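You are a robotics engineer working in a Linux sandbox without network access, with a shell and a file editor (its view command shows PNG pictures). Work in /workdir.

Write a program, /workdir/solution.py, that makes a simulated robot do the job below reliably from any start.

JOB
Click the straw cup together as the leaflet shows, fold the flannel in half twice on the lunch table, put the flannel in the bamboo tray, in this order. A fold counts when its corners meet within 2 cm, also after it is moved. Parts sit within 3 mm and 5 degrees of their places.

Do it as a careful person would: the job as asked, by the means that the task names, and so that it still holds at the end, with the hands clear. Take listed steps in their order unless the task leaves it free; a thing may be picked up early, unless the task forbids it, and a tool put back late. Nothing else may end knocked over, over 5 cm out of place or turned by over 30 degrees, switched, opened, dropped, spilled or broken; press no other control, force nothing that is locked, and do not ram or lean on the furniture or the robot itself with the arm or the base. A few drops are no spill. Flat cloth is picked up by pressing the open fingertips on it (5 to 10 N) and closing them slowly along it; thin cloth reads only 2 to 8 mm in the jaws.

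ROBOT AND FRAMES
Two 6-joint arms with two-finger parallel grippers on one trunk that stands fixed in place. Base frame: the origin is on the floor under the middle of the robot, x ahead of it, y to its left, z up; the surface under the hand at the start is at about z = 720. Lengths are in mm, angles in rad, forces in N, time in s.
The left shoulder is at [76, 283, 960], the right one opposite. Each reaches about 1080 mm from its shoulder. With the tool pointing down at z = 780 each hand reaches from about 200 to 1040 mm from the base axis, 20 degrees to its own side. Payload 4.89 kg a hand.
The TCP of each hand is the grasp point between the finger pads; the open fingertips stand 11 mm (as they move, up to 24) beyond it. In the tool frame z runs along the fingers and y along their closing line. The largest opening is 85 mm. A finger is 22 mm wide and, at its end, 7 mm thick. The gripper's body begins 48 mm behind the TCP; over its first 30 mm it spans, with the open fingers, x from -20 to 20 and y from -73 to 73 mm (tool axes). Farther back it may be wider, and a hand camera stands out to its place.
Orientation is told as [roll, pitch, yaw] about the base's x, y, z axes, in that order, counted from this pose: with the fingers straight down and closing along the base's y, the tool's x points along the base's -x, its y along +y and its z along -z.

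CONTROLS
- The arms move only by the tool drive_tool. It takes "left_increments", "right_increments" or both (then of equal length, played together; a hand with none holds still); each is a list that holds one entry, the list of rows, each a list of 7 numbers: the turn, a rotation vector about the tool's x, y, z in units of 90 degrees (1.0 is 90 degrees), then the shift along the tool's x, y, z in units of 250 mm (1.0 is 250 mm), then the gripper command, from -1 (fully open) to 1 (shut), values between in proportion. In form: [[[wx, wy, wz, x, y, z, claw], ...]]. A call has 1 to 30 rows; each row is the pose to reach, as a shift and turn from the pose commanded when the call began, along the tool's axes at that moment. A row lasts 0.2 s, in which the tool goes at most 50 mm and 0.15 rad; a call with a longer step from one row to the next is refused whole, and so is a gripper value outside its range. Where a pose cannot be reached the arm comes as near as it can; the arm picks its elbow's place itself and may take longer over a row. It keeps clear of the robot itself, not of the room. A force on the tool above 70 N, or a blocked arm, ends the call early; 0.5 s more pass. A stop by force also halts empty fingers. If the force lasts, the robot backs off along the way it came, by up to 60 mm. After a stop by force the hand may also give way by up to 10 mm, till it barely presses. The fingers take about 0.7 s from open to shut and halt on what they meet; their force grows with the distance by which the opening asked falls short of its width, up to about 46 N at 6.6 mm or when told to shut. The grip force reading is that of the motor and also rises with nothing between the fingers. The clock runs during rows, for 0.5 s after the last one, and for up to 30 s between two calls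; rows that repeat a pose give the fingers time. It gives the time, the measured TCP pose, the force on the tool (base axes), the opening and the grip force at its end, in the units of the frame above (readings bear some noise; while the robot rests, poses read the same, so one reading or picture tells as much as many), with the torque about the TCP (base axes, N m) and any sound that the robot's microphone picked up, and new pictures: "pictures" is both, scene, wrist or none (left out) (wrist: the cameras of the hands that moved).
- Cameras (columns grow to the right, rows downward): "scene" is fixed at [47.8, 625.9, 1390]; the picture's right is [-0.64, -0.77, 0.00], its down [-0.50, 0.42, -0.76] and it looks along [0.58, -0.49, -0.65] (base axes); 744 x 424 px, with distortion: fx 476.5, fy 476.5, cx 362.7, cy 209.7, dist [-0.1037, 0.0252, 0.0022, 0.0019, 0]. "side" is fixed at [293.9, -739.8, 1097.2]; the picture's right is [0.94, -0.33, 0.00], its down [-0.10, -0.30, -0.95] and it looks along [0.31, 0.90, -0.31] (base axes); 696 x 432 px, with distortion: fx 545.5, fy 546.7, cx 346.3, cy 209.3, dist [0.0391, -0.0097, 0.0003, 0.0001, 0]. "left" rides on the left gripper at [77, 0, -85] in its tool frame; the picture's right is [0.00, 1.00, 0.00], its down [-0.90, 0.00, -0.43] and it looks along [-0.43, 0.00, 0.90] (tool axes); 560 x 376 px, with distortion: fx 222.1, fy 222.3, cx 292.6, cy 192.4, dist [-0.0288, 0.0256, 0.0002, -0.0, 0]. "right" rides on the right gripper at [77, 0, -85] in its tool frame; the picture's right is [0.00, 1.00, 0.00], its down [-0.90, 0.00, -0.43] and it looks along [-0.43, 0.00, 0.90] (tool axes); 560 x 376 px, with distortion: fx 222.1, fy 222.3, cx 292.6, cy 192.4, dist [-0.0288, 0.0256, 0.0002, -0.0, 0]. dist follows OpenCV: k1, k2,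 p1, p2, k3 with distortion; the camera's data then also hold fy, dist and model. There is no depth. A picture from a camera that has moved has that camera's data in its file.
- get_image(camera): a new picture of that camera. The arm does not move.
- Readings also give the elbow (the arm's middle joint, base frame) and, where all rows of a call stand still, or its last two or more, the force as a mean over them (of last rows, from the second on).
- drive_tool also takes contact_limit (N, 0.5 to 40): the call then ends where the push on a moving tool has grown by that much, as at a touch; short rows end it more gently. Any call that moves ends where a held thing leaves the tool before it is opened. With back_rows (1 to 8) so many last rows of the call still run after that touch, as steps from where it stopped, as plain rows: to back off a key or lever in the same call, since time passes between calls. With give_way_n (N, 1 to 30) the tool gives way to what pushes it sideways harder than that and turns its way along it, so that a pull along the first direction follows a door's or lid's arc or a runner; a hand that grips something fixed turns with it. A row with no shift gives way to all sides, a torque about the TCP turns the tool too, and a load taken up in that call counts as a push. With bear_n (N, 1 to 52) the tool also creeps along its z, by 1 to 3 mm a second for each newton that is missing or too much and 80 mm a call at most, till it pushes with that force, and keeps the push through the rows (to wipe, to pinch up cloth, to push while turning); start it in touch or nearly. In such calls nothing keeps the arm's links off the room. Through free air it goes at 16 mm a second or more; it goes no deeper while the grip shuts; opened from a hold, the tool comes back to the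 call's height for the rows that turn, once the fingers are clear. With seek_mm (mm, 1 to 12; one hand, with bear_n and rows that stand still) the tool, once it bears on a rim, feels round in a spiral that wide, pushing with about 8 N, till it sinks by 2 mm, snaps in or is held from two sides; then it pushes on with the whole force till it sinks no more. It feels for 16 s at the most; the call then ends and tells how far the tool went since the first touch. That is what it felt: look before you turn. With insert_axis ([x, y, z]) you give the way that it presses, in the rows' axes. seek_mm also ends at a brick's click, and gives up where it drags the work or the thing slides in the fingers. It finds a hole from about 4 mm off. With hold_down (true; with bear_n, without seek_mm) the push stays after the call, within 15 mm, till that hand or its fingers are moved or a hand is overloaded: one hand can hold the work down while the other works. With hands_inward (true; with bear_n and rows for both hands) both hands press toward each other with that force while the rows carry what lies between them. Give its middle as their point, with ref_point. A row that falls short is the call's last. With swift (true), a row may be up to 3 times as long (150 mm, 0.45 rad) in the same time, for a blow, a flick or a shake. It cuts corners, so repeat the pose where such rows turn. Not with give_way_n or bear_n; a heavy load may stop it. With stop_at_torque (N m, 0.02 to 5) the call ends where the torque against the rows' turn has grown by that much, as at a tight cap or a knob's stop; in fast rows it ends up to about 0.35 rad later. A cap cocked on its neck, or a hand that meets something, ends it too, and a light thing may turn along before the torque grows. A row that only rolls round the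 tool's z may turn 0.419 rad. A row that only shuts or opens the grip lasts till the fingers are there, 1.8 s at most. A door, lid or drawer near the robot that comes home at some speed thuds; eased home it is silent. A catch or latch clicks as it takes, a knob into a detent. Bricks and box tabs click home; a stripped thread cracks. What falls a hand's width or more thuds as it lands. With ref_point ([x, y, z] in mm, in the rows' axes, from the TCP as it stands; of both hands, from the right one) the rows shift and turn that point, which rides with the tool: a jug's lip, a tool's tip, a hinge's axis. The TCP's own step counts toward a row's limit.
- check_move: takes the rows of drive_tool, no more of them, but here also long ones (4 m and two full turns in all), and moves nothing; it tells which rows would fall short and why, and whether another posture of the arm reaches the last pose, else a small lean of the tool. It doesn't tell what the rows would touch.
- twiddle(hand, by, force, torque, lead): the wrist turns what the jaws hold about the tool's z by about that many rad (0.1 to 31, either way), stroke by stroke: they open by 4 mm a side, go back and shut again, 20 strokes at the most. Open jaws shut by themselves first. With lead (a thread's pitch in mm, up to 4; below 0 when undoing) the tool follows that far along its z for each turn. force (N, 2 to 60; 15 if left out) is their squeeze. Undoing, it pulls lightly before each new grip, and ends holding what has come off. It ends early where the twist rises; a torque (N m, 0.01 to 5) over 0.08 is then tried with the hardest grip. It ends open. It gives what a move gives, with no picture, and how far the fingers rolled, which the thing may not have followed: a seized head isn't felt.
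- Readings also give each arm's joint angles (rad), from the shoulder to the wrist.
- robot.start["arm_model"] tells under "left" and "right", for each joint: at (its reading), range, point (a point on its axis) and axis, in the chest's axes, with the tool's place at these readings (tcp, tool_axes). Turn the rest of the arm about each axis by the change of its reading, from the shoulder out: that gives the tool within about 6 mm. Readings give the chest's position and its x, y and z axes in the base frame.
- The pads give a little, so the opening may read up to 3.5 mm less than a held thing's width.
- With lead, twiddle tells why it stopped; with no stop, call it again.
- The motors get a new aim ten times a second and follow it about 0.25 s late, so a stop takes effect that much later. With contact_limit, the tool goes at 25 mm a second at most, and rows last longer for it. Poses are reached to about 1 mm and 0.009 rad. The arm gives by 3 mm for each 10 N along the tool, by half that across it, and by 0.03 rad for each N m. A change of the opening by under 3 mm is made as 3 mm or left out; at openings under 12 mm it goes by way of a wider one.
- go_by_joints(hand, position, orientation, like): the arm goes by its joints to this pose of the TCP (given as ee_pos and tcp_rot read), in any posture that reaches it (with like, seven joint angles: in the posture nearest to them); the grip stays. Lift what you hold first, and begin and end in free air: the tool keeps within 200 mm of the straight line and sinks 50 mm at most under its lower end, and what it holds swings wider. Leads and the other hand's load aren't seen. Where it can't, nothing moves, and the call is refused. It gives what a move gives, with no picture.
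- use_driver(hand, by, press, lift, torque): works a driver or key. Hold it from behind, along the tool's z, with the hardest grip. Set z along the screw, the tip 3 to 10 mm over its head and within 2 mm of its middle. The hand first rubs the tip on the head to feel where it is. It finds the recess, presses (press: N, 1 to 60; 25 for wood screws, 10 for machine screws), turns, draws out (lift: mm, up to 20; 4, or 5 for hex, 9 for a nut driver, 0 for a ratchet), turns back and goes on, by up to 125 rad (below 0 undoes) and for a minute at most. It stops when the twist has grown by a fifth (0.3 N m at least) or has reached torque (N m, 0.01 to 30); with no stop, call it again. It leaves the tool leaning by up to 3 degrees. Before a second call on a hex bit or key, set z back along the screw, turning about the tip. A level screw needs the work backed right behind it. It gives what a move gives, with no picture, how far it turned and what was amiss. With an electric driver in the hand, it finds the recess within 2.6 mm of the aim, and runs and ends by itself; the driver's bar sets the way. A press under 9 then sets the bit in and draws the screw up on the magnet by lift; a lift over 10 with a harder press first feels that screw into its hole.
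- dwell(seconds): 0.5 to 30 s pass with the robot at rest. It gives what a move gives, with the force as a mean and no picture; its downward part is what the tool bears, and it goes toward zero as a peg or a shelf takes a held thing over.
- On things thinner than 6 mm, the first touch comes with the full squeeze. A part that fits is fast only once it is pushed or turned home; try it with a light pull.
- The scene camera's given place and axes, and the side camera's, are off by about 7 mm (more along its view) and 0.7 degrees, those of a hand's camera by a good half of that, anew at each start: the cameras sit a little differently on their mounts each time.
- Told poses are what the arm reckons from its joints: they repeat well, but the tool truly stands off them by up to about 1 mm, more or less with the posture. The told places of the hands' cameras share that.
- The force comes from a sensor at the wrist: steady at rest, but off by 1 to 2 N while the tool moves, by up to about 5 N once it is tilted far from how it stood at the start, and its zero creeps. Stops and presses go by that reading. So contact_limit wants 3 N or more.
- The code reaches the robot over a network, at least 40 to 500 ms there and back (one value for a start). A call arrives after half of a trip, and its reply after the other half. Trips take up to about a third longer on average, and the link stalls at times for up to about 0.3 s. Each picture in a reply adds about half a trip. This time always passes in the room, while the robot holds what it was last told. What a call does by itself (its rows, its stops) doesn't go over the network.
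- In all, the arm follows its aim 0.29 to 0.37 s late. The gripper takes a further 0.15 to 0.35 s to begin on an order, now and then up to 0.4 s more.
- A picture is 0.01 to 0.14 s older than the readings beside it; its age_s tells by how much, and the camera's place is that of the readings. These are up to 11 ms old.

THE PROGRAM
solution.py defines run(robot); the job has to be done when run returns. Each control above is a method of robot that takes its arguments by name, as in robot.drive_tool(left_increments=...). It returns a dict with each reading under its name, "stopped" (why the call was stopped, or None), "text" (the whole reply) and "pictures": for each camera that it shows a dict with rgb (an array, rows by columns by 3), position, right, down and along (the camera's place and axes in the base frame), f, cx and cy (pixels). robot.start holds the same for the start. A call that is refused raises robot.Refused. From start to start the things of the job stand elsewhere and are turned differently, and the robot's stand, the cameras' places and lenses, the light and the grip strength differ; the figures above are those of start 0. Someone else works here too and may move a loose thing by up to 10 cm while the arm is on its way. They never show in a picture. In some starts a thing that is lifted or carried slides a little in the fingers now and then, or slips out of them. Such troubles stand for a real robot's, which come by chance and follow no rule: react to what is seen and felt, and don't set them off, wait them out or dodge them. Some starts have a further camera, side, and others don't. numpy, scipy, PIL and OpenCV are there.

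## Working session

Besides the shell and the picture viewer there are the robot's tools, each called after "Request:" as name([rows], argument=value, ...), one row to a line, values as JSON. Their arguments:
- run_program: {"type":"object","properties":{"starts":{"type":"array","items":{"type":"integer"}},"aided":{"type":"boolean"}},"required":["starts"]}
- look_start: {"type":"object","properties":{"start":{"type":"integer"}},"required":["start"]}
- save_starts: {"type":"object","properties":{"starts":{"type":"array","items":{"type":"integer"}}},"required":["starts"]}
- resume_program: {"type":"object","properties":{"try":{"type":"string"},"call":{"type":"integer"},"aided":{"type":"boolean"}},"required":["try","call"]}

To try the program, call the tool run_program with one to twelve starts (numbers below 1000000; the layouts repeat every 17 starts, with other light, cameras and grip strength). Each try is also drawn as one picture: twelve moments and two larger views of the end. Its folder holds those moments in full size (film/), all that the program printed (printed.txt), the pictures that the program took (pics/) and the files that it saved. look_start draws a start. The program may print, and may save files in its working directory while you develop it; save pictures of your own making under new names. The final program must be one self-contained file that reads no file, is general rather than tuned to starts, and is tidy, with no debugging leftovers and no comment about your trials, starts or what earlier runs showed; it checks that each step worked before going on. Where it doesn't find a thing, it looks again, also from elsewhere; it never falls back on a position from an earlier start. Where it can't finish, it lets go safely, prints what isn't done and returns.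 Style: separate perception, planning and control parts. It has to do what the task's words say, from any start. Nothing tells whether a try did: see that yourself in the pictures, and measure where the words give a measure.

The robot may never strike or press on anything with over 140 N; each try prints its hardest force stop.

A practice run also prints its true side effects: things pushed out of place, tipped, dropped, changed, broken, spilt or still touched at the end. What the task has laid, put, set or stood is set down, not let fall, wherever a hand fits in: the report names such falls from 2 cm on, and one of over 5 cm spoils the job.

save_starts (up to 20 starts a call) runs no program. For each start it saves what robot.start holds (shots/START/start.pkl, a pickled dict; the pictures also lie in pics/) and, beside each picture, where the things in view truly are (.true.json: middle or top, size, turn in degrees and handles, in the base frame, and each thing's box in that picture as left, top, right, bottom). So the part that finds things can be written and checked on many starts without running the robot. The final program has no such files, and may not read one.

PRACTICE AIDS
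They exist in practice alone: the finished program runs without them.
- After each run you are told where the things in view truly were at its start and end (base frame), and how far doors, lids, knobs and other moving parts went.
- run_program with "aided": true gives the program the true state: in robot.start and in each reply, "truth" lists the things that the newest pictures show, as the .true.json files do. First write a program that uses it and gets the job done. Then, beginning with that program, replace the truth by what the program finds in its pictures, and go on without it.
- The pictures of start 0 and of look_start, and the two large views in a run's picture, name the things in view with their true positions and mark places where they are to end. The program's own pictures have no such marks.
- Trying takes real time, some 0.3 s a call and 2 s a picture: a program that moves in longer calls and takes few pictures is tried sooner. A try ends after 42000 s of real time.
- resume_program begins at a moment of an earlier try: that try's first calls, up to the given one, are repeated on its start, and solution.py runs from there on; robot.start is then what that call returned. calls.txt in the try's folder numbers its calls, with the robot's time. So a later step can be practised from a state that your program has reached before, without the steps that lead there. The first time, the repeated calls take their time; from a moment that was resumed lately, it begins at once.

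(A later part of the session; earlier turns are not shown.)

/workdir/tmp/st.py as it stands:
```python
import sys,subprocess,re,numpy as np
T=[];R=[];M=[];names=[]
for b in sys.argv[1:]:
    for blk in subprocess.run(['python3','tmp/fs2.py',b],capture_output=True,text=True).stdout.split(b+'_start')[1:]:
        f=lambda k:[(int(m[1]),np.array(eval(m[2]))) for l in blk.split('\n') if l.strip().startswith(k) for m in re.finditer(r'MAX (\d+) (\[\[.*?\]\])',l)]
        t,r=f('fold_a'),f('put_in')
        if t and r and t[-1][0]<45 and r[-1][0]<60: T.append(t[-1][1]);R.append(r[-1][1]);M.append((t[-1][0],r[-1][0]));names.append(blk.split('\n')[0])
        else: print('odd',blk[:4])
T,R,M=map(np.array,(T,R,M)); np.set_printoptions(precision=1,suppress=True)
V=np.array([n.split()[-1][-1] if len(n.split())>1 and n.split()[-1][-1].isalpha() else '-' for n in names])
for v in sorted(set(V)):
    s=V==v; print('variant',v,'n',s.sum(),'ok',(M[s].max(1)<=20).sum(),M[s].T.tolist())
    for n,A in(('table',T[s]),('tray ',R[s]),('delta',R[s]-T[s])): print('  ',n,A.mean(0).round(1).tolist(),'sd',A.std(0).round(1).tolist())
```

Request:
run_program(starts=[376,378,379,380,382,383,384,385,386,387,388,389], aided=true)

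```text
start 376: the program ran to its end; ended at 349 s after 104 calls; force stops 0; side effects: none; picture: runs/043_start376/film.png
truly, at the start (base frame, mm): two-handled cup holder middle [623.0, -55.0, 756.0], turned -2.0 degrees; white cup liner middle [590.0, -217.0, 773.0], turned -90.0 degrees; purple name band middle [587.0, -313.0, 735.0], turned -90.0 degrees; blue straw middle [595.0, -390.0, 790.0], turned -90.0 degrees; yellow cup lid middle [500.0, -220.0, 742.0], turned -90.0 degrees; pink mouthpiece middle [495.0, -305.0, 743.0], turned -90.0 degrees; green straw cover middle [500.0, -375.0, 762.0], turned -90.0 degrees; flannel middle [545.0, 143.0, 740.0], its own corners [[450.0, 157.0, 723.0], [532.0, 83.0, 723.0], [719.0, 176.0, 723.0], [507.0, 241.0, 757.0]], 35% lying open; lunch table top [700.0, 50.0, 720.0], turned 180.0 degrees; cloth tray top [563.0, 322.0, 725.0], turned -93.0 degrees; straw cup leaflet middle [868.0, 147.0, 853.0], turned -104.0 degrees; bamboo tray middle [563.0, 322.0, 729.0], turned -93.0 degrees; cup parts board middle [545.0, -295.0, 742.0], turned -90.0 degrees
truly, at the end (base frame, mm): two-handled cup holder middle [399.0, -468.0, 756.0], turned -90.0 degrees; white cup liner middle [590.0, -217.0, 773.0], turned -90.0 degrees; purple name band middle [587.0, -313.0, 735.0], turned -90.0 degrees; blue straw middle [595.0, -390.0, 790.0], turned -90.0 degrees; yellow cup lid middle [500.0, -220.0, 742.0], turned -90.0 degrees; pink mouthpiece middle [495.0, -305.0, 743.0], turned -90.0 degrees; green straw cover middle [500.0, -375.0, 762.0], turned -90.0 degrees; flannel middle [565.0, 329.0, 737.0], its own corners [[628.0, 400.0, 728.0], [616.0, 404.0, 744.0], [632.0, 399.0, 739.0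], [627.0, 397.0, 734.0]], 27% lying open; lunch table top [700.0, 50.0, 720.0], turned 180.0 degrees; cloth tray top [563.0, 322.0, 725.0], turned -93.0 degrees; bamboo tray middle [563.0, 322.0, 729.0], turned -93.0 degrees; cup parts board middle [545.0, -295.0, 742.0], turned -90.0 degrees; straw cup leaflet middle [868.0, 147.0, 853.0], turned -104.0 degrees

start 378: the program ran to its end; ended at 470 s after 148 calls; force stops 0; side effects: none; picture: runs/043_start378/film.png
truly, at the start (base frame, mm): two-handled cup holder middle [733.0, -114.0, 756.0], turned 162.0 degrees; white cup liner middle [740.0, -267.0, 773.0], turned -90.0 degrees; purple name band middle [737.0, -363.0, 735.0], turned -90.0 degrees; blue straw middle [745.0, -440.0, 790.0], turned -90.0 degrees; yellow cup lid middle [650.0, -270.0, 742.0], turned -90.0 degrees; pink mouthpiece middle [586.0, -273.0, 728.0], turned -20.0 degrees; green straw cover middle [650.0, -425.0, 762.0], turned -90.0 degrees; flannel middle [695.0, 95.0, 738.0], its own corners [[599.0, 107.0, 723.0], [682.0, 33.0, 723.0], [871.0, 126.0, 723.0], [661.0, 201.0, 725.0]], 38% lying open; lunch table top [850.0, 0.0, 720.0], turned 180.0 degrees; cloth tray top [611.0, 342.0, 725.0], turned -60.0 degrees; cup parts board middle [695.0, -345.0, 742.0], turned -90.0 degrees; bamboo tray middle [611.0, 342.0, 729.0], turned -60.0 degrees
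truly, at the end (base frame, mm): two-handled cup holder middle [546.0, -521.0, 756.0], turned 89.0 degrees; white cup liner middle [740.0, -267.0, 773.0], turned -90.0 degrees; purple name band middle [737.0, -363.0, 735.0], turned -90.0 degrees; blue straw middle [745.0, -440.0, 790.0], turned -90.0 degrees; yellow cup lid middle [650.0, -270.0, 742.0], turned -90.0 degrees; pink mouthpiece middle [586.0, -273.0, 728.0], turned -20.0 degrees; green straw cover middle [650.0, -425.0, 762.0], turned -90.0 degrees; flannel middle [609.0, 349.0, 737.0], its own corners [[630.0, 436.0, 728.0], [622.0, 439.0, 742.0], [644.0, 438.0, 737.0], [637.0, 443.0, 732.0]], 27% lying open; lunch table top [850.0, 0.0, 720.0], turned 180.0 degrees; cloth tray top [611.0, 342.0, 725.0], turned -60.0 degrees; bamboo tray middle [611.0, 342.0, 729.0], turned -60.0 degrees; cup parts board middle [695.0, -345.0, 742.0], turned -90.0 degrees

start 379: the program ran to its end; ended at 359 s after 110 calls; force stops 0; side effects: none; picture: runs/043_start379/film.png
truly, at the start (base frame, mm): two-handled cup holder middle [703.0, -32.0, 756.0], turned 85.0 degrees; white cup liner middle [746.0, -168.0, 773.0], turned -94.0 degrees; purple name band middle [736.0, -263.0, 735.0], turned -94.0 degrees; blue straw middle [739.0, -341.0, 790.0], turned -94.0 degrees; yellow cup lid middle [656.0, -165.0, 742.0], turned -94.0 degrees; pink mouthpiece middle [645.0, -249.0, 743.0], turned -94.0 degrees; green straw cover middle [645.0, -319.0, 762.0], turned -94.0 degrees; flannel middle [696.0, 194.0, 739.0], its own corners [[600.0, 207.0, 723.0], [682.0, 133.0, 723.0], [871.0, 224.0, 723.0], [663.0, 288.0, 757.0]], 36% lying open; lunch table top [850.0, 100.0, 720.0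], turned 180.0 degrees; cloth tray top [705.0, 381.0, 725.0], turned -86.0 degrees; bamboo tray middle [705.0, 381.0, 729.0], turned -86.0 degrees; cup parts board middle [696.0, -243.0, 742.0], turned -94.0 degrees
truly, at the end (base frame, mm): two-handled cup holder middle [546.0, -423.0, 756.0], turned 90.0 degrees; white cup liner middle [746.0, -168.0, 773.0], turned -94.0 degrees; purple name band middle [736.0, -263.0, 735.0], turned -94.0 degrees; blue straw middle [739.0, -341.0, 790.0], turned -94.0 degrees; yellow cup lid middle [656.0, -165.0, 742.0], turned -94.0 degrees; pink mouthpiece middle [645.0, -249.0, 743.0], turned -94.0 degrees; green straw cover middle [645.0, -319.0, 762.0], turned -94.0 degrees; flannel middle [689.0, 389.0, 738.0], its own corners [[648.0, 467.0, 728.0], [737.0, 477.0, 732.0], [758.0, 466.0, 734.0], [761.0, 472.0, 728.0]], 31% lying open; lunch table top [850.0, 100.0, 720.0], turned 180.0 degrees; cloth tray top [705.0, 381.0, 725.0], turned -86.0 degrees; bamboo tray middle [705.0, 381.0, 729.0], turned -86.0 degrees; cup parts board middle [696.0, -243.0, 742.0], turned -94.0 degrees; straw cup leaflet middle [1005.0, 68.0, 853.0], turned -102.0 degrees
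Not done: put the flannel in the tray (the flannel hangs over the rim).

start 380: the program ran to its end; ended at 384 s after 110 calls; force stops 0; side effects: none; picture: runs/043_start380/film.png
truly, at the start (base frame, mm): two-handled cup holder middle [713.0, -18.0, 756.0], turned 83.0 degrees; white cup liner middle [745.0, -168.0, 773.0], turned -84.0 degrees; purple name band middle [751.0, -263.0, 735.0], turned -84.0 degrees; blue straw middle [767.0, -339.0, 790.0], turned -84.0 degrees; yellow cup lid middle [656.0, -179.0, 742.0], turned -84.0 degrees; pink mouthpiece middle [577.0, -191.0, 728.0], turned -60.0 degrees; green straw cover middle [671.0, -334.0, 762.0], turned -84.0 degrees; flannel middle [695.0, 195.0, 738.0], its own corners [[599.0, 207.0, 723.0], [682.0, 133.0, 723.0], [871.0, 226.0, 723.0], [665.0, 300.0, 724.0]], 37% lying open; lunch table top [850.0, 100.0, 720.0], turned 180.0 degrees; cloth tray top [651.0, 406.0, 725.0], turned -83.0 degrees; bamboo tray middle [651.0, 406.0, 729.0], turned -83.0 degrees
truly, at the end (base frame, mm): two-handled cup holder middle [546.0, -432.0, 756.0], turned 90.0 degrees; white cup liner middle [745.0, -168.0, 773.0], turned -84.0 degrees; purple name band middle [751.0, -263.0, 735.0], turned -84.0 degrees; blue straw middle [767.0, -339.0, 790.0], turned -84.0 degrees; yellow cup lid middle [656.0, -179.0, 742.0], turned -84.0 degrees; pink mouthpiece middle [577.0, -191.0, 728.0], turned -60.0 degrees; green straw cover middle [671.0, -334.0, 762.0], turned -84.0 degrees; flannel middle [649.0, 414.0, 737.0], its own corners [[700.0, 491.0, 728.0], [689.0, 496.0, 748.0], [706.0, 490.0, 739.0], [705.0, 495.0, 733.0]], 27% lying open; lunch table top [850.0, 100.0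, 720.0], turned 180.0 degrees; cloth tray top [651.0, 406.0, 725.0], turned -83.0 degrees; bamboo tray middle [651.0, 406.0, 729.0], turned -83.0 degrees; cup parts board middle [708.0, -250.0, 742.0], turned -84.0 degrees; straw cup leaflet middle [1029.0, 120.0, 853.0], turned -104.0 degrees

start 382: the program ran to its end; ended at 388 s after 109 calls; force stops 0; side effects: none; picture: runs/043_start382/film.png
truly, at the start (base frame, mm): two-handled cup holder middle [749.0, 29.0, 756.0], turned -30.0 degrees; white cup liner middle [738.0, -119.0, 773.0], turned -91.0 degrees; purple name band middle [734.0, -215.0, 735.0], turned -91.0 degrees; blue straw middle [742.0, -292.0, 790.0], turned -91.0 degrees; yellow cup lid middle [648.0, -121.0, 742.0], turned -91.0 degrees; pink mouthpiece middle [642.0, -206.0, 743.0], turned -91.0 degrees; green straw cover middle [647.0, -276.0, 762.0], turned -91.0 degrees; flannel middle [696.0, 244.0, 739.0], its own corners [[599.0, 256.0, 723.0], [682.0, 183.0, 723.0], [871.0, 275.0, 723.0], [661.0, 351.0, 725.0]], 38% lying open; lunch table top [850.0, 150.0, 720.0], turned 180.0 degrees; cloth tray top [711.0, 452.0, 725.0], turned -101.0 degrees; bamboo tray middle [711.0, 452.0, 729.0], turned -101.0 degrees; cup parts board middle [693.0, -196.0, 742.0], turned -91.0 degrees; straw cup leaflet middle [1020.0, 261.0, 853.0], turned -108.0 degrees
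truly, at the end (base frame, mm): two-handled cup holder middle [546.0, -372.0, 756.0], turned -90.0 degrees; white cup liner middle [738.0, -119.0, 773.0], turned -91.0 degrees; purple name band middle [734.0, -215.0, 735.0], turned -91.0 degrees; blue straw middle [742.0, -292.0, 790.0], turned -91.0 degrees; yellow cup lid middle [648.0, -121.0, 742.0], turned -91.0 degrees; pink mouthpiece middle [642.0, -206.0, 743.0], turned -91.0 degrees; green straw cover middle [647.0, -276.0, 762.0], turned -91.0 degrees; flannel middle [708.0, 453.0, 739.0], its own corners [[784.0, 512.0, 728.0], [779.0, 510.0, 745.0], [768.0, 510.0, 740.0], [776.0, 514.0, 734.0]], 26% lying open; lunch table top [850.0, 150.0, 720.0], turned 180.0 degrees; cloth tray top [711.0, 452.0, 725.0], turned -101.0 degrees; bamboo tray middle [711.0, 452.0, 729.0], turned -101.0 degrees; cup parts board middle [693.0, -196.0, 742.0], turned -91.0 degrees; straw cup leaflet middle [1020.0, 261.0, 853.0], turned -108.0 degrees

start 383: the program ran to its end; ended at 379 s after 105 calls; force stops 0; side effects: none; picture: runs/043_start383/film.png
truly, at the start (base frame, mm): two-handled cup holder middle [707.0, -201.0, 756.0], turned -3.0 degrees; white cup liner middle [687.0, -318.0, 773.0], turned -92.0 degrees; purple name band middle [681.0, -414.0, 735.0], turned -92.0 degrees; blue straw middle [686.0, -491.0, 790.0], turned -92.0 degrees; yellow cup lid middle [597.0, -318.0, 742.0], turned -92.0 degrees; pink mouthpiece middle [589.0, -402.0, 743.0], turned -92.0 degrees; green straw cover middle [592.0, -472.0, 762.0], turned -92.0 degrees; flannel middle [645.0, 45.0, 738.0], its own corners [[549.0, 57.0, 723.0], [632.0, -17.0, 723.0], [821.0, 77.0, 723.0],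 [611.0, 152.0, 725.0]], 38% lying open; lunch table top [800.0, -50.0, 720.0], turned -180.0 degrees; cloth tray top [546.0, 285.0, 725.0], turned -93.0 degrees; bamboo tray middle [546.0, 285.0, 729.0], turned -93.0 degrees; cup parts board middle [640.0, -394.0, 742.0], turned -92.0 degrees
truly, at the end (base frame, mm): two-handled cup holder middle [499.0, -568.0, 756.0], turned -90.0 degrees; white cup liner middle [687.0, -318.0, 773.0], turned -92.0 degrees; purple name band middle [681.0, -414.0, 735.0], turned -92.0 degrees; blue straw middle [686.0, -491.0, 790.0], turned -92.0 degrees; yellow cup lid middle [597.0, -318.0, 742.0], turned -92.0 degrees; pink mouthpiece middle [589.0, -402.0, 743.0], turned -92.0 degrees; green straw cover middle [592.0, -472.0, 762.0], turned -92.0 degrees; flannel middle [538.0, 293.0, 738.0], its own corners [[473.0, 359.0, 728.0], [476.0, 359.0, 750.0], [476.0, 369.0, 737.0], [475.0, 365.0, 732.0]], 26% lying open; lunch table top [800.0, -50.0, 720.0], turned -180.0 degrees; cloth tray top [546.0, 285.0, 725.0], turned -93.0 degrees; bamboo tray middle [546.0, 285.0, 729.0], turned -93.0 degrees; cup parts board middle [640.0, -394.0, 742.0], turned -92.0 degrees

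start 384: the program ran to its end; ended at 433 s after 111 calls; force stops 0; side effects: none; picture: runs/043_start384/film.png
truly, at the start (base frame, mm): two-handled cup holder middle [752.0, -77.0, 756.0], turned -5.0 degrees; white cup liner middle [800.0, -220.0, 769.0], turned 107.0 degrees; purple name band middle [737.0, -313.0, 735.0], turned -90.0 degrees; blue straw middle [745.0, -390.0, 790.0], turned -90.0 degrees; yellow cup lid middle [650.0, -220.0, 742.0], turned -90.0 degrees; pink mouthpiece middle [645.0, -305.0, 743.0], turned -90.0 degrees; green straw cover middle [650.0, -375.0, 762.0], turned -90.0 degrees; flannel middle [695.0, 145.0, 739.0], its own corners [[599.0, 156.0, 723.0], [682.0, 83.0, 723.0], [870.0, 173.0, 723.0], [658.0, 243.0, 744.0]], 37% lying open; lunch table top [850.0, 50.0, 720.0], turned 180.0 degrees; cloth tray top [637.0, 355.0, 725.0], turned -103.0 degrees; cup parts board middle [695.0, -295.0, 742.0], turned -90.0 degrees; bamboo tray middle [637.0, 355.0, 729.0], turned -103.0 degrees
truly, at the end (base frame, mm): two-handled cup holder middle [545.0, -470.0, 756.0], turned -90.0 degrees; white cup liner middle [800.0, -220.0, 769.0], turned 107.0 degrees; purple name band middle [737.0, -313.0, 735.0], turned -90.0 degrees; blue straw middle [745.0, -390.0, 790.0], turned -90.0 degrees; yellow cup lid middle [650.0, -220.0, 742.0], turned -90.0 degrees; pink mouthpiece middle [645.0, -305.0, 743.0], turned -90.0 degrees; green straw cover middle [650.0, -375.0, 762.0], turned -90.0 degrees; flannel middle [628.0, 352.0, 740.0], its own corners [[586.0, 424.0, 728.0], [580.0, 431.0, 744.0], [587.0, 442.0, 740.0], [582.0, 436.0, 735.0]], 27% lying open; lunch table top [850.0, 50.0, 720.0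], turned 180.0 degrees; cloth tray top [637.0, 355.0, 725.0], turned -103.0 degrees; bamboo tray middle [637.0, 355.0, 729.0], turned -103.0 degrees; cup parts board middle [695.0, -295.0, 742.0], turned -90.0 degrees; straw cup leaflet middle [1033.0, 112.0, 853.0], turned -80.0 degrees

start 385: the program ran to its end; ended at 346 s after 109 calls; force stops 0; side effects: none; picture: runs/043_start385/film.png
truly, at the start (base frame, mm): two-handled cup holder middle [714.0, -121.0, 756.0], turned 93.0 degrees; white cup liner middle [740.0, -267.0, 773.0], turned -90.0 degrees; purple name band middle [737.0, -363.0, 735.0], turned -90.0 degrees; blue straw middle [745.0, -440.0, 790.0], turned -90.0 degrees; yellow cup lid middle [650.0, -270.0, 742.0], turned -90.0 degrees; pink mouthpiece middle [645.0, -355.0, 743.0], turned -90.0 degrees; green straw cover middle [650.0, -425.0, 762.0], turned -90.0 degrees; flannel middle [695.0, 95.0, 738.0], its own corners [[599.0, 107.0, 723.0], [682.0, 33.0, 723.0], [871.0, 127.0, 723.0], [661.0, 202.0, 725.0]], 38% lying open; lunch table top [850.0, 0.0, 720.0], turned -180.0 degrees; cloth tray top [718.0, 350.0, 725.0], turned -112.0 degrees; bamboo tray middle [718.0, 350.0, 729.0], turned -112.0 degrees; cup parts board middle [695.0, -345.0, 742.0], turned -90.0 degrees
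truly, at the end (base frame, mm): two-handled cup holder middle [547.0, -520.0, 756.0], turned 90.0 degrees; white cup liner middle [740.0, -267.0, 773.0], turned -90.0 degrees; purple name band middle [737.0, -363.0, 735.0], turned -90.0 degrees; blue straw middle [745.0, -440.0, 790.0], turned -90.0 degrees; yellow cup lid middle [650.0, -270.0, 742.0], turned -90.0 degrees; pink mouthpiece middle [645.0, -355.0, 743.0], turned -90.0 degrees; green straw cover middle [650.0, -425.0, 762.0], turned -90.0 degrees; flannel middle [715.0, 348.0, 738.0], its own corners [[674.0, 432.0, 728.0], [671.0, 428.0, 747.0], [677.0, 434.0, 739.0], [679.0, 437.0, 733.0]], 27% lying open; lunch table top [850.0, 0.0, 720.0], turned -180.0 degrees; cloth tray top [718.0, 350.0, 725.0], turned -112.0 degrees; bamboo tray middle [718.0, 350.0, 729.0], turned -112.0 degrees; cup parts board middle [695.0, -345.0, 742.0], turned -90.0 degrees; straw cup leaflet middle [1015.0, -1.0, 853.0], turned -80.0 degrees

start 386: the program ran to its end; ended at 410 s after 122 calls; force stops 0; side effects: none; picture: runs/043_start386/film.png
truly, at the start (base frame, mm): two-handled cup holder middle [682.0, 9.0, 756.0], turned -168.0 degrees; white cup liner middle [690.0, -117.0, 773.0], turned -90.0 degrees; purple name band middle [687.0, -213.0, 735.0], turned -90.0 degrees; blue straw middle [695.0, -290.0, 790.0], turned -90.0 degrees; yellow cup lid middle [600.0, -120.0, 742.0], turned -90.0 degrees; pink mouthpiece middle [595.0, -205.0, 743.0], turned -90.0 degrees; green straw cover middle [600.0, -275.0, 762.0], turned -90.0 degrees; flannel middle [645.0, 245.0, 740.0], its own corners [[550.0, 258.0, 723.0], [632.0, 183.0, 723.0], [820.0, 278.0, 723.0], [613.0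, 352.0, 741.0]], 37% lying open; lunch table top [800.0, 150.0, 720.0], turned 180.0 degrees; cloth tray top [576.0, 444.0, 725.0], turned -111.0 degrees; bamboo tray middle [576.0, 444.0, 729.0], turned -111.0 degrees; cup parts board middle [645.0, -195.0, 742.0], turned -90.0 degrees
truly, at the end (base frame, mm): two-handled cup holder middle [496.0, -370.0, 756.0], turned -90.0 degrees; white cup liner middle [690.0, -117.0, 773.0], turned -90.0 degrees; purple name band middle [687.0, -213.0, 735.0], turned -90.0 degrees; blue straw middle [695.0, -290.0, 790.0], turned -90.0 degrees; yellow cup lid middle [600.0, -120.0, 742.0], turned -90.0 degrees; pink mouthpiece middle [595.0, -205.0, 743.0], turned -90.0 degrees; green straw cover middle [600.0, -275.0, 762.0], turned -90.0 degrees; flannel middle [565.0, 441.0, 739.0], its own corners [[530.0, 519.0, 728.0], [523.0, 523.0, 754.0], [534.0, 539.0, 735.0], [530.0, 526.0, 735.0]], 27% lying open; lunch table top [800.0, 150.0, 720.0], turned 180.0 degrees; cloth tray top [576.0, 444.0, 725.0], turned -111.0 degrees; bamboo tray middle [576.0, 444.0, 729.0], turned -111.0 degrees; cup parts board middle [645.0, -195.0, 742.0], turned -90.0 degrees; straw cup leaflet middle [982.0, 232.0, 853.0], turned -81.0 degrees

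start 387: the program ran to its end; ended at 343 s after 103 calls; force stops 0; side effects: none; picture: runs/043_start387/film.png
truly, at the start (base frame, mm): two-handled cup holder middle [603.0, -72.0, 756.0], turned 84.0 degrees; white cup liner middle [640.0, -217.0, 773.0], turned -90.0 degrees; purple name band middle [637.0, -313.0, 735.0], turned -90.0 degrees; blue straw middle [645.0, -390.0, 790.0], turned -90.0 degrees; yellow cup lid middle [550.0, -220.0, 742.0], turned -90.0 degrees; pink mouthpiece middle [545.0, -305.0, 743.0], turned -90.0 degrees; green straw cover middle [550.0, -375.0, 762.0], turned -90.0 degrees; flannel middle [595.0, 145.0, 738.0], its own corners [[499.0, 157.0, 723.0], [582.0, 83.0, 723.0], [771.0, 176.0, 723.0], [561.0, 251.0, 725.0]], 38% lying open; lunch table top [750.0, 50.0, 720.0], turned 180.0 degrees; cloth tray top [535.0, 386.0, 725.0], turned -96.0 degrees; cup parts board middle [595.0, -295.0, 742.0], turned -90.0 degrees; bamboo tray middle [535.0, 386.0, 729.0], turned -96.0 degrees; straw cup leaflet middle [922.0, -15.0, 853.0], turned -89.0 degrees
truly, at the end (base frame, mm): two-handled cup holder middle [448.0, -474.0, 756.0], turned 90.0 degrees; white cup liner middle [640.0, -217.0, 773.0], turned -90.0 degrees; purple name band middle [637.0, -313.0, 735.0], turned -90.0 degrees; blue straw middle [645.0, -390.0, 790.0], turned -90.0 degrees; yellow cup lid middle [550.0, -220.0, 742.0], turned -90.0 degrees; pink mouthpiece middle [545.0, -305.0, 743.0], turned -90.0 degrees; green straw cover middle [550.0, -375.0, 762.0], turned -90.0 degrees; flannel middle [545.0, 392.0, 738.0], its own corners [[613.0, 460.0, 728.0], [607.0, 461.0, 745.0], [606.0, 460.0, 739.0], [614.0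, 459.0, 734.0]], 26% lying open; lunch table top [750.0, 50.0, 720.0], turned 180.0 degrees; cloth tray top [535.0, 386.0, 725.0], turned -96.0 degrees; bamboo tray middle [535.0, 386.0, 729.0], turned -96.0 degrees; cup parts board middle [595.0, -295.0, 742.0], turned -90.0 degrees

start 388: the program ran to its end; ended at 374 s after 110 calls; force stops 0; side effects: none; picture: runs/043_start388/film.png
truly, at the start (base frame, mm): two-handled cup holder middle [623.0, -137.0, 756.0], turned 17.0 degrees; white cup liner middle [640.0, -267.0, 773.0], turned -90.0 degrees; purple name band middle [637.0, -363.0, 735.0], turned -90.0 degrees; blue straw middle [645.0, -440.0, 790.0], turned -90.0 degrees; yellow cup lid middle [550.0, -270.0, 742.0], turned -90.0 degrees; pink mouthpiece middle [699.0, -269.0, 728.0], turned -23.0 degrees; green straw cover middle [550.0, -425.0, 762.0], turned -90.0 degrees; flannel middle [596.0, 94.0, 739.0], its own corners [[500.0, 107.0, 723.0], [582.0, 33.0, 723.0], [770.0, 128.0, 723.0], [566.0, 199.0, 724.0]], 36% lying open; lunch table top [750.0, 0.0, 720.0], turned 180.0 degrees; cloth tray top [584.0, 306.0, 725.0], turned -105.0 degrees; cup parts board middle [595.0, -345.0, 742.0], turned -90.0 degrees; bamboo tray middle [584.0, 306.0, 729.0], turned -105.0 degrees; straw cup leaflet middle [914.0, 86.0, 853.0], turned -83.0 degrees
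truly, at the end (base frame, mm): two-handled cup holder middle [449.0, -521.0, 756.0], turned 90.0 degrees; white cup liner middle [640.0, -267.0, 773.0], turned -90.0 degrees; purple name band middle [637.0, -363.0, 735.0], turned -90.0 degrees; blue straw middle [645.0, -440.0, 790.0], turned -90.0 degrees; yellow cup lid middle [550.0, -270.0, 742.0], turned -90.0 degrees; pink mouthpiece middle [699.0, -269.0, 728.0], turned -23.0 degrees; green straw cover middle [550.0, -425.0, 762.0], turned -90.0 degrees; flannel middle [593.0, 309.0, 740.0], its own corners [[666.0, 344.0, 728.0], [664.0, 362.0, 745.0], [662.0, 356.0, 741.0], [672.0, 357.0, 734.0]], 26% lying open; lunch table top [750.0, 0.0, 720.0], turned 180.0 degrees; cloth tray top [584.0, 306.0, 725.0], turned -105.0 degrees; bamboo tray middle [584.0, 306.0, 729.0], turned -105.0 degrees; cup parts board middle [595.0, -345.0, 742.0], turned -90.0 degrees; straw cup leaflet middle [914.0, 86.0, 853.0], turned -83.0 degrees

start 389: the program ran to its end; ended at 358 s after 110 calls; force stops 0; side effects: none; picture: runs/043_start389/film.png
truly, at the start (base frame, mm): two-handled cup holder middle [709.0, -54.0, 756.0], turned 176.0 degrees; white cup liner middle [690.0, -167.0, 773.0], turned -90.0 degrees; purple name band middle [687.0, -263.0, 735.0], turned -90.0 degrees; blue straw middle [695.0, -340.0, 790.0], turned -90.0 degrees; yellow cup lid middle [600.0, -170.0, 742.0], turned -90.0 degrees; pink mouthpiece middle [595.0, -255.0, 743.0], turned -90.0 degrees; green straw cover middle [600.0, -325.0, 762.0], turned -90.0 degrees; flannel middle [645.0, 195.0, 739.0], its own corners [[550.0, 207.0, 723.0], [632.0, 133.0, 723.0], [819.0, 223.0, 723.0], [607.0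, 297.0, 740.0]], 36% lying open; lunch table top [800.0, 100.0, 720.0], turned 180.0 degrees; cloth tray top [599.0, 415.0, 725.0], turned -111.0 degrees; cup parts board middle [645.0, -245.0, 742.0], turned -90.0 degrees; bamboo tray middle [599.0, 415.0, 729.0], turned -111.0 degrees
truly, at the end (base frame, mm): two-handled cup holder middle [497.0, -421.0, 756.0], turned 90.0 degrees; white cup liner middle [690.0, -167.0, 773.0], turned -90.0 degrees; purple name band middle [687.0, -263.0, 735.0], turned -90.0 degrees; blue straw middle [695.0, -340.0, 790.0], turned -90.0 degrees; yellow cup lid middle [600.0, -170.0, 742.0], turned -90.0 degrees; pink mouthpiece middle [595.0, -255.0, 743.0], turned -90.0 degrees; green straw cover middle [600.0, -325.0, 762.0], turned -90.0 degrees; flannel middle [589.0, 426.0, 738.0], its own corners [[546.0, 510.0, 728.0], [552.0, 513.0, 749.0], [546.0, 509.0, 737.0], [553.0, 511.0, 733.0]], 25% lying open; lunch table top [800.0, 100.0, 720.0], turned 180.0 degrees; cloth tray top [599.0, 415.0, 725.0], turned -111.0 degrees; bamboo tray middle [599.0, 415.0, 729.0], turned -111.0 degrees; cup parts board middle [645.0, -245.0, 742.0], turned -90.0 degrees; straw cup leaflet middle [974.0, 219.0, 853.0], turned -77.0 degrees
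```

```bash
cd /workdir; python3 tmp/fs2.py 043 | grep -v spread; python3 tmp/st.py 043
```

```text
043_start376 2L 
   fold_o: f4/-1 f5/-1 g3.7 z23,13 g-3,7 s-5,33 t29 [295,144,299,145]r10 
   fold_a: f7/-1 g6.4 MAX 7 [[3,0],[7,-1],[3,-5]] z[3,10,16,33] t37 [151,152,153,141]r11 
   put_in: f13/-1 g12.0 MAX 17 [[-3,-1],[-1,4],[5,-12]] z[8,14,19,24] t35 [145,148,149,152]r14
043_start378 4L 
   fold_o: f4/-0 f5/-0 g2.4 z19,13 g5,5 s-3,30 t31 [288,144,302,147]r8 
   fold_a: f7/-0 g7.7 MAX 9 [[6,0],[7,6],[8,-3]] z[3,8,14,30] t34 [154,150,151,149]r8 
   put_in: f13/-1 g8.8 MAX 20 [[4,4],[1,13],[13,-3]] z[3,8,12,23] t34 [160,149,150,154]r15 f13/-1 g11.2 MAX 22 [[3,10],[-5,13],[7,-5]] z[8,12,17,22] t34 [149,157,156,165]r17
043_start379 5M 
   fold_o: SLIDE (1.0 y68 t12 [301,288,299,298]r8) f5/-1 f5/-0 g2.3 z21,15 g-2,0 s-5,34 t37 [297,142,299,145]r8 
   fold_a: f6/-1 g6.8 MAX 7 [[2,-2],[-2,-1],[0,5]] z[3,10,15,28] t36 [140,153,153,150]r8 
   put_in: f13/-1 g9.9 MAX 113 [[-35,108],[-40,103],[-22,87]] z[8,8,14,12] t38 [154,137,158,219]r22 !!nel hangs over the rim
043_start380 6L 
   fold_o: f4/-1 f4/-1 g2.5 z14,14 g2,3 s-2,33 t28 [291,143,299,144]r6 
   fold_a: f7/-1 g6.7 MAX 10 [[3,-2],[-1,-2],[2,-10]] z[3,9,16,30] t35 [146,149,140,145]r7 
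   put_in: f13/-1 g12.0 MAX 18 [[3,6],[-2,6],[7,-10]] z[8,13,19,28] t34 [153,151,160,155]r13
043_start382 8L 
   fold_o: SLIDE (1.0 y122 t10 [299,300,300,292]r10) f5/-0 f4/-0 g2.6 z15,15 g0,5 s-7,32 t41 [295,142,303,146]r8 
   fold_a: f7/-0 g6.7 MAX 13 [[2,-8],[5,-7],[0,5]] z[3,9,14,31] t44 [138,152,146,146]r8 
   put_in: f14/-0 g11.5 MAX 16 [[1,-8],[-3,-16],[-2,-5]] z[8,14,20,25] t47 [146,158,151,129]r13
043_start383 9M 
   fold_o: f5/-0 f5/-0 g2.4 z16,15 g0,5 s-1,34 t27 [294,146,298,143]r9 
   fold_a: f8/-0 g6.4 MAX 4 [[2,-1],[0,-1],[-2,-3]] z[3,9,18,33] t42 [138,151,138,139]r5 
   put_in: f13/-1 g10.4 MAX 10 [[-2,6],[-2,10],[-3,0]] z[8,12,17,30] t44 [160,151,143,148]r7
043_start384 10L 
   fold_o: SLIDE (1.0 y11 t10 [302,290,299,298]r5) f5/0 f5/-1 g3.6 z21,13 g-3,9 s-3,33 t27 [301,144,299,145]r9 
   fold_a: f8/-0 g6.0 MAX 12 [[1,1],[5,8],[0,-3]] z[3,10,15,33] t37 [157,149,151,140]r8 
   put_in: f14/-1 g10.8 MAX 18 [[7,10],[4,18],[8,5]] z[8,15,20,24] t37 [169,156,159,143]r10
043_start385 11M 
   fold_o: SLIDE (0.99 y-28 t9 [300,300,300,291]r9) f5/-0 f4/-1 g3.5 z20,20 g-4,5 s-5,34 t26 [296,143,304,145]r9 
   fold_a: f8/-0 g6.4 MAX 7 [[-2,-3],[4,-6],[0,-6]] z[3,9,15,32] t40 [146,146,140,145]r6 
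   put_in: f13/-1 g11.2 MAX 12 [[-3,6],[-2,3],[1,-5]] z[8,13,19,27] t40 [157,148,150,154]r12
043_start386 12L 
   fold_o: SLIDE (1.0 y110 t11 [301,286,298,300]r6) f5/-0 f5/-0 g4.0 z24,13 g-4,6 s-1,29 t29 [298,143,301,145]r7 
   fold_a: f7/-0 g7.6 MAX 17 [[1,5],[2,17],[0,3]] z[3,9,12,33] t37 [154,149,152,143]r8 
   put_in: f14/-1 g10.8 MAX 20 [[3,6],[4,20],[8,1]] z[8,15,15,34] t40 [168,153,142,138]r13
043_start387 13M 
   fold_o: f5/-0 f5/-0 g2.8 z17,16 g0,10 s-1,39 t30 [293,142,297,146]r12 
   fold_a: f7/-1 g7.1 MAX 9 [[2,0],[7,-7],[3,-4]] z[3,9,15,34] t41 [141,156,139,147]r8 
   put_in: f13/-1 g12.7 MAX 8 [[-1,1],[0,-7],[1,-6]] z[8,14,19,25] t44 [156,144,151,143]r7
043_start388 14L 
   fold_o: SLIDE (1.0 y-38 t12 [301,287,300,301]r7) f5/0 f6/0 g3.6 z23,15 g-5,3 s-2,32 t34 [297,142,298,145]r8 
   fold_a: f8/1 g7.2 MAX 7 [[-1,3],[-2,-3],[-3,1]] z[3,11,16,33] t41 [141,158,142,148]r6 
   put_in: f14/-0 g12.0 MAX 18 [[14,3],[11,-7],[17,-6]] z[8,14,21,25] t45 [168,149,143,150]r22
043_start389 15M 
   fold_o: SLIDE (1.0 y64 t10 [300,288,299,299]r5) f5/0 f5/-1 g3.5 z17,17 g0,12 s2,28 t24 [303,148,298,144]r13 
   fold_a: f8/-0 g7.9 MAX 10 [[2,2],[10,3],[1,1]] z[3,9,15,34] t43 [139,152,141,143]r8 
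   put_in: f14/-1 g10.8 MAX 7 [[-6,3],[0,-1],[-5,5]] z[8,13,17,29] t43 [140,152,147,142]r4
odd 379 
variant L n 7 ok 6 [[7, 9, 10, 13, 12, 17, 7], [17, 22, 18, 16, 18, 20, 18]]
   table [[2.1, -0.1], [3.3, 2.6], [1.4, -1.7]] sd [[2.0, 3.8], [3.4, 7.6], [3.2, 4.7]]
   tray  [[4.0, 3.7], [1.1, 5.4], [7.1, -4.6]] sd [[4.9, 6.0], [5.1, 12.2], [5.2, 5.5]]
   delta [[1.9, 3.9], [-2.1, 2.9], [5.7, -2.9]] sd [[6.4, 4.5], [7.7, 6.4], [6.9, 5.5]]
variant M n 4 ok 4 [[4, 7, 9, 10], [10, 12, 8, 7]]
   table [[1.0, -0.5], [5.2, -2.8], [0.5, -3.0]] sd [[1.7, 1.8], [3.7, 4.0], [1.8, 2.5]]
   tray  [[-3.0, 4.0], [-1.0, 1.2], [-1.5, -1.5]] sd [[1.9, 2.1], [1.0, 6.2], [2.6, 4.4]]
   delta [[-4.0, 4.5], [-6.2, 4.0], [-2.0, 1.5]] sd [[2.5, 3.6], [2.9, 6.2], [2.5, 2.3]]
```

```bash
cd /workdir; ls; ls runs | tail -5; wc -l src/*.py; cat src/a_head.py
```

```text
keep
pics
runs
shots
solution.py
src
src_018
src_021
src_023
src_025
src_028
src_029
src_030
src_032
src_033
src_035
src_037
src_039
start0
tmp
043_start385
043_start386
043_start387
043_start388
043_start389
   231 src/a_head.py
    98 src/b_view.py
   288 src/c_parts.py
   163 src/d_table.py
   226 src/e_plan.py
   176 src/f_clothplan.py
   218 src/g_control.py
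   379 src/h_cup.py
   220 src/i_flannel.py
    23 src/j_run.py
  2022 total
"""Assemble the straw cup, fold the flannel twice and put it in the bamboo tray.

Lengths are in mm and angles in degrees. x and y are those of the robot's base;
z is the height above the table top.
"""
import re
from collections import namedtuple
from contextlib import suppress
from dataclasses import dataclass, replace
from functools import partial
from itertools import combinations, product

import cv2
import numpy as np
from scipy.ndimage import map_coordinates
from scipy.optimize import least_squares
from scipy.spatial.transform import Rotation

# ---------------------------------------------------------------------------
# What is known of the robot and the things
# ---------------------------------------------------------------------------

TABLE_HEIGHT = 720.0
WIDE_OPEN = 85.0
CAMERA_PLACE = np.array([77.0, 0.0, -85.0])     # in the tool frame
SHOULDER_LEVEL, WRIST_LENGTH, WRIST_REACH = 240.0, 242.0, 897.0
GIVE = .3                                       # mm for each N along the tool
TRAVEL_LEVEL = 215.0

BOARD_SIDES, BOARD_THICKNESS = (165.0, 230.0), 8.0
HANDLE_MIDDLE, HANDLE_TOP = 55.0, 72.0
STAND_TOP = 45.0
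CLICK_FORCE, SEATING_FORCE, SIDEWAYS_FORCE = 52.0, 22.0, 14.0

TRAY_SIDE, TRAY_RIM = 204.0, 18.0
CLOTH_SIDE = 292.0
FOUR_LAYERS = 9.8                               # the least that they read in the jaws
CORNER_FLAP, FIRST_FLAP, SECOND_FLAP, SCOOP_DEPTH = 52.0, 34.0, 52.0, 77.0  # cloth taken between the fingers
# Where a fold sets its corner down, toward the robot and to the left of the corner below. The right one of the
# first fold stays short, because the second fold takes that layer round the inner, shorter way.
FIRST_FOLD_AIM = {1: (4.0, 9.0), -1: (7.0, 21.0)}
SECOND_FOLD_AIM = (0.0, 15.0)
# A fold's arch in eight steps: the heights above its end, and how far each hand of the first one bows inward.
FIRST_ARCH = (37, 55, 65, 60, 42, 24, 15, 12)
SECOND_ARCH = (39, 55, 66, 69, 64, 51, 33, 12)
BOW = {1: (2, 4, 7, 9, 10, 7, 3, 0), -1: (7, 18, 31, 43, 45, 34, 13, 0)}
SECOND_HOLD = 30.0                              # how far from the near hem the second fold takes hold
RELEASE_LIFT = 22.0                             # of the packet's corner, so that the finger drags no layer along
PINNING_LEAN, CARRYING_LEAN = -12.0, -10.0
FINGER_ROOM = 42.0                              # that a pinch needs between a corner and the tray
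ASTRAY = 23.0                                   # how far off the middle of the free strip the flat cloth may lie
CARRYING_HEIGHT = 120.0                         # at which the hanging packet clears the tray's rim

X, Y, Z = np.eye(3)


@dataclass(frozen=True)
class Kind:
    """A round part of the cup."""
    name: str
    section: tuple      # closed outline (radius, height), outer wall first
    creases: tuple      # corners of the section that show as edges from above
    colours: tuple      # ranges: least and most hue, least and most saturation
    seat: float         # height of its foot in the finished cup
    entry: float        # height of its foot where it starts to engage
    grip_at: float      # height of the fingertips above its foot
    grip_width: float
    opening: float      # jaws before the grip
    hidden: float = 0   # height below which something else usually covers it
    clicks: bool = False
    contrast: tuple = None      # for a pale part: the mix of red, green and blue in which it stands out
    coloured: float = 0         # height below which its upright wall takes on the table's colour

    @property
    def height(self):
        return max(h for _, h in self.section)

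    @property
    def radius(self):
        return max(r for r, _ in self.section)


HOLDER = Kind('holder', ((0, 0), (34, 0), (34, 46), (30.5, 46), (30.5, 8), (0, 8)), (2, 3),
              ((150, 186, .2, 1),), seat=0, entry=0, grip_at=44, grip_width=6, opening=44, hidden=14)
LINER = Kind('liner', ((0, 0), (30, 0), (30, 90), (27.5, 90), (27.5, 3), (0, 3)), (2, 3),
             ((0, 360, 0, .27),), seat=8, entry=46, grip_at=66, grip_width=60, opening=82, hidden=56,
             contrast=(0, 0, 1), coloured=89)
BAND = Kind('band', ((30.5, 0), (33.5, 0), (33.5, 14), (30.5, 14)), (),
            ((250, 320, .16, 1),), seat=46, entry=98, grip_at=3, grip_width=67, opening=85)
LID = Kind('lid', ((4.5, 0), (33, 0), (33, 14), (11, 14), (11, 28), (4.5, 28)), (5,),
           ((45, 66, .45, 1), (41, 66, .6, 1), (38, 66, .78, 1)),
           seat=89, entry=98, grip_at=15.5, grip_width=22, opening=48, clicks=True)
STRAW = Kind('straw', ((0, 0), (4, 0), (4, 100), (8, 100), (8, 114), (4, 114), (4, 124), (0, 124)), (),
             ((186, 225, .2, 1),), seat=17, entry=117, grip_at=101, grip_width=16, opening=38, hidden=42,
             contrast=(-1, 0, 1), coloured=100)
MOUTHPIECE = Kind('mouthpiece', ((0, 0), (7.4, 0), (7.4, 16), (4.5, 30), (0, 30)), (),
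                  ((322, 368, .2, 1),), seat=131, entry=141, grip_at=2.5, grip_width=15, opening=38, clicks=True)
COVER = Kind('cover', ((0, 0), (14.5, 0), (14.5, 65), (12, 68), (0, 68)), (),
             ((68, 125, .25, 1),), seat=101, entry=117, grip_at=40, grip_width=29, opening=52, clicks=True)
PARTS = (LINER, BAND, LID, STRAW, MOUTHPIECE, COVER)    # in the leaflet's order


class Trouble(Exception):
    """A step cannot be finished."""


# ---------------------------------------------------------------------------
# Geometry
# ---------------------------------------------------------------------------

def unit(v):
    v = np.asarray(v, float)
    return v / np.maximum(np.linalg.norm(v, axis=-1, keepdims=True), 1e-9)


def distance(a, b):
    """Distance as seen from above."""
    return float(np.hypot(a[0] - b[0], a[1] - b[1]))


def at(point, z):
    return np.array([point[0], point[1], z], float)


def heading(v):
    return float(np.degrees(np.arctan2(v[1], v[0])))


def towards(angle):
    return np.array([np.cos(np.radians(angle)), np.sin(np.radians(angle)), 0.0])


def wrap(angle, period=360):
    return (angle + period / 2) % period - period / 2


def turn(axis, angle):
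    return Rotation.from_rotvec(unit(axis) * np.radians(angle)).as_matrix()


def angle_between(a, b):
    return float(np.degrees(np.arccos(np.clip(unit(a) @ unit(b), -1, 1))))


def frame_on(axis):
    """Axes (as columns) whose third is the given one."""
    first = unit(np.cross(Y if abs(axis[1]) < .9 else X, axis))
    return np.column_stack([first, np.cross(axis, first), axis])


def pointing_down(yaw):
    """Tool axes with the fingers down; the camera is on the side of -towards(yaw)."""
    return turn(Z, yaw) @ np.diag([-1.0, 1.0, -1.0])


def leaned(axes, side, angle):
    """The tool axes with the wrist leaned toward a side."""
    return turn(np.cross(Z, side), angle) @ axes


def finger_reach(gap):
    """How far the fingertips stand beyond the TCP at this opening."""
    return 24 - 57.15 * (1 - np.sqrt(1 - (gap / 114.3 - .103) ** 2))


def hand_boxes(gap):
    """Boxes (low corner, high corner) in the tool frame that cover camera, body, knuckles and fingers."""
    half, tip = gap / 2, finger_reach(gap)
    boxes = [((35, -28, -125), (105, 28, -72)),
             ((-40, -64, -170), (40, 64, -78)),
             ((-20, -half - 31, -78), (20, half + 31, -48))]
    for low, high, width, start, end in ((0, 9, 11, tip - 22, tip), (0, 15, 12, tip - 40, tip - 22),
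                                         (0, 31, 20, -48, tip - 40)):
        boxes += [((-width, half + low, start), (width, half + high, end)),
                  ((-width, -half - high, start), (width, -half - low, end))]
    return np.array(boxes, float)


def box_corners(boxes):
    return boxes[:, :1] + np.array(list(product((0, 1), repeat=3))) * (boxes[:, 1:] - boxes[:, :1])


@dataclass(frozen=True)
class Body:
    """A part at a place: the middle of its foot and the direction of its axis."""
    kind: Kind
    foot: np.ndarray
    axis: np.ndarray

    def point(self, height):
        return self.foot + self.axis * height

    @property
    def middle(self):
        return self.point(self.kind.height / 2)

    @property
    def tilt(self):
        return angle_between(self.axis, Z)

    @property
    def lying(self):
        return self.tilt > 40

    @property
    def lowest_seen(self):
        """Its height from which on nothing is likely to cover it."""
        return 0 if self.lying else self.kind.hidden

    def surface(self, spacing=5.0, lowest=0.0):
        """Points spread over its walls."""
        rings, section = [], np.array(self.kind.section, float)
        for a, b in zip(section, np.roll(section, -1, 0)):
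            count = int(np.ceil(np.linalg.norm(b - a) / spacing))
            for r, h in a + np.outer((np.arange(count) + .5) / count, b - a):
                if h >= lowest:
                    t = np.linspace(0, 2 * np.pi, max(6, int(2 * np.pi * r / spacing)), endpoint=False)
                    rings.append(np.column_stack([r * np.cos(t), r * np.sin(t), np.full(len(t), h)]))
        return self.foot + np.vstack(rings) @ frame_on(self.axis).T

    def coloured_surface(self, spacing, lowest):
        return self.surface(spacing, lowest if self.lying else max(lowest, self.kind.coloured))

    def carried(self, origin, axes):
        """The body, given in a frame, in the coordinates that the frame is given in."""
        return Body(self.kind, origin + axes @ self.foot, axes @ self.axis)

    def seen_from(self, origin, axes):
        return Body(self.kind, (self.foot - origin) @ axes, self.axis @ axes)
```

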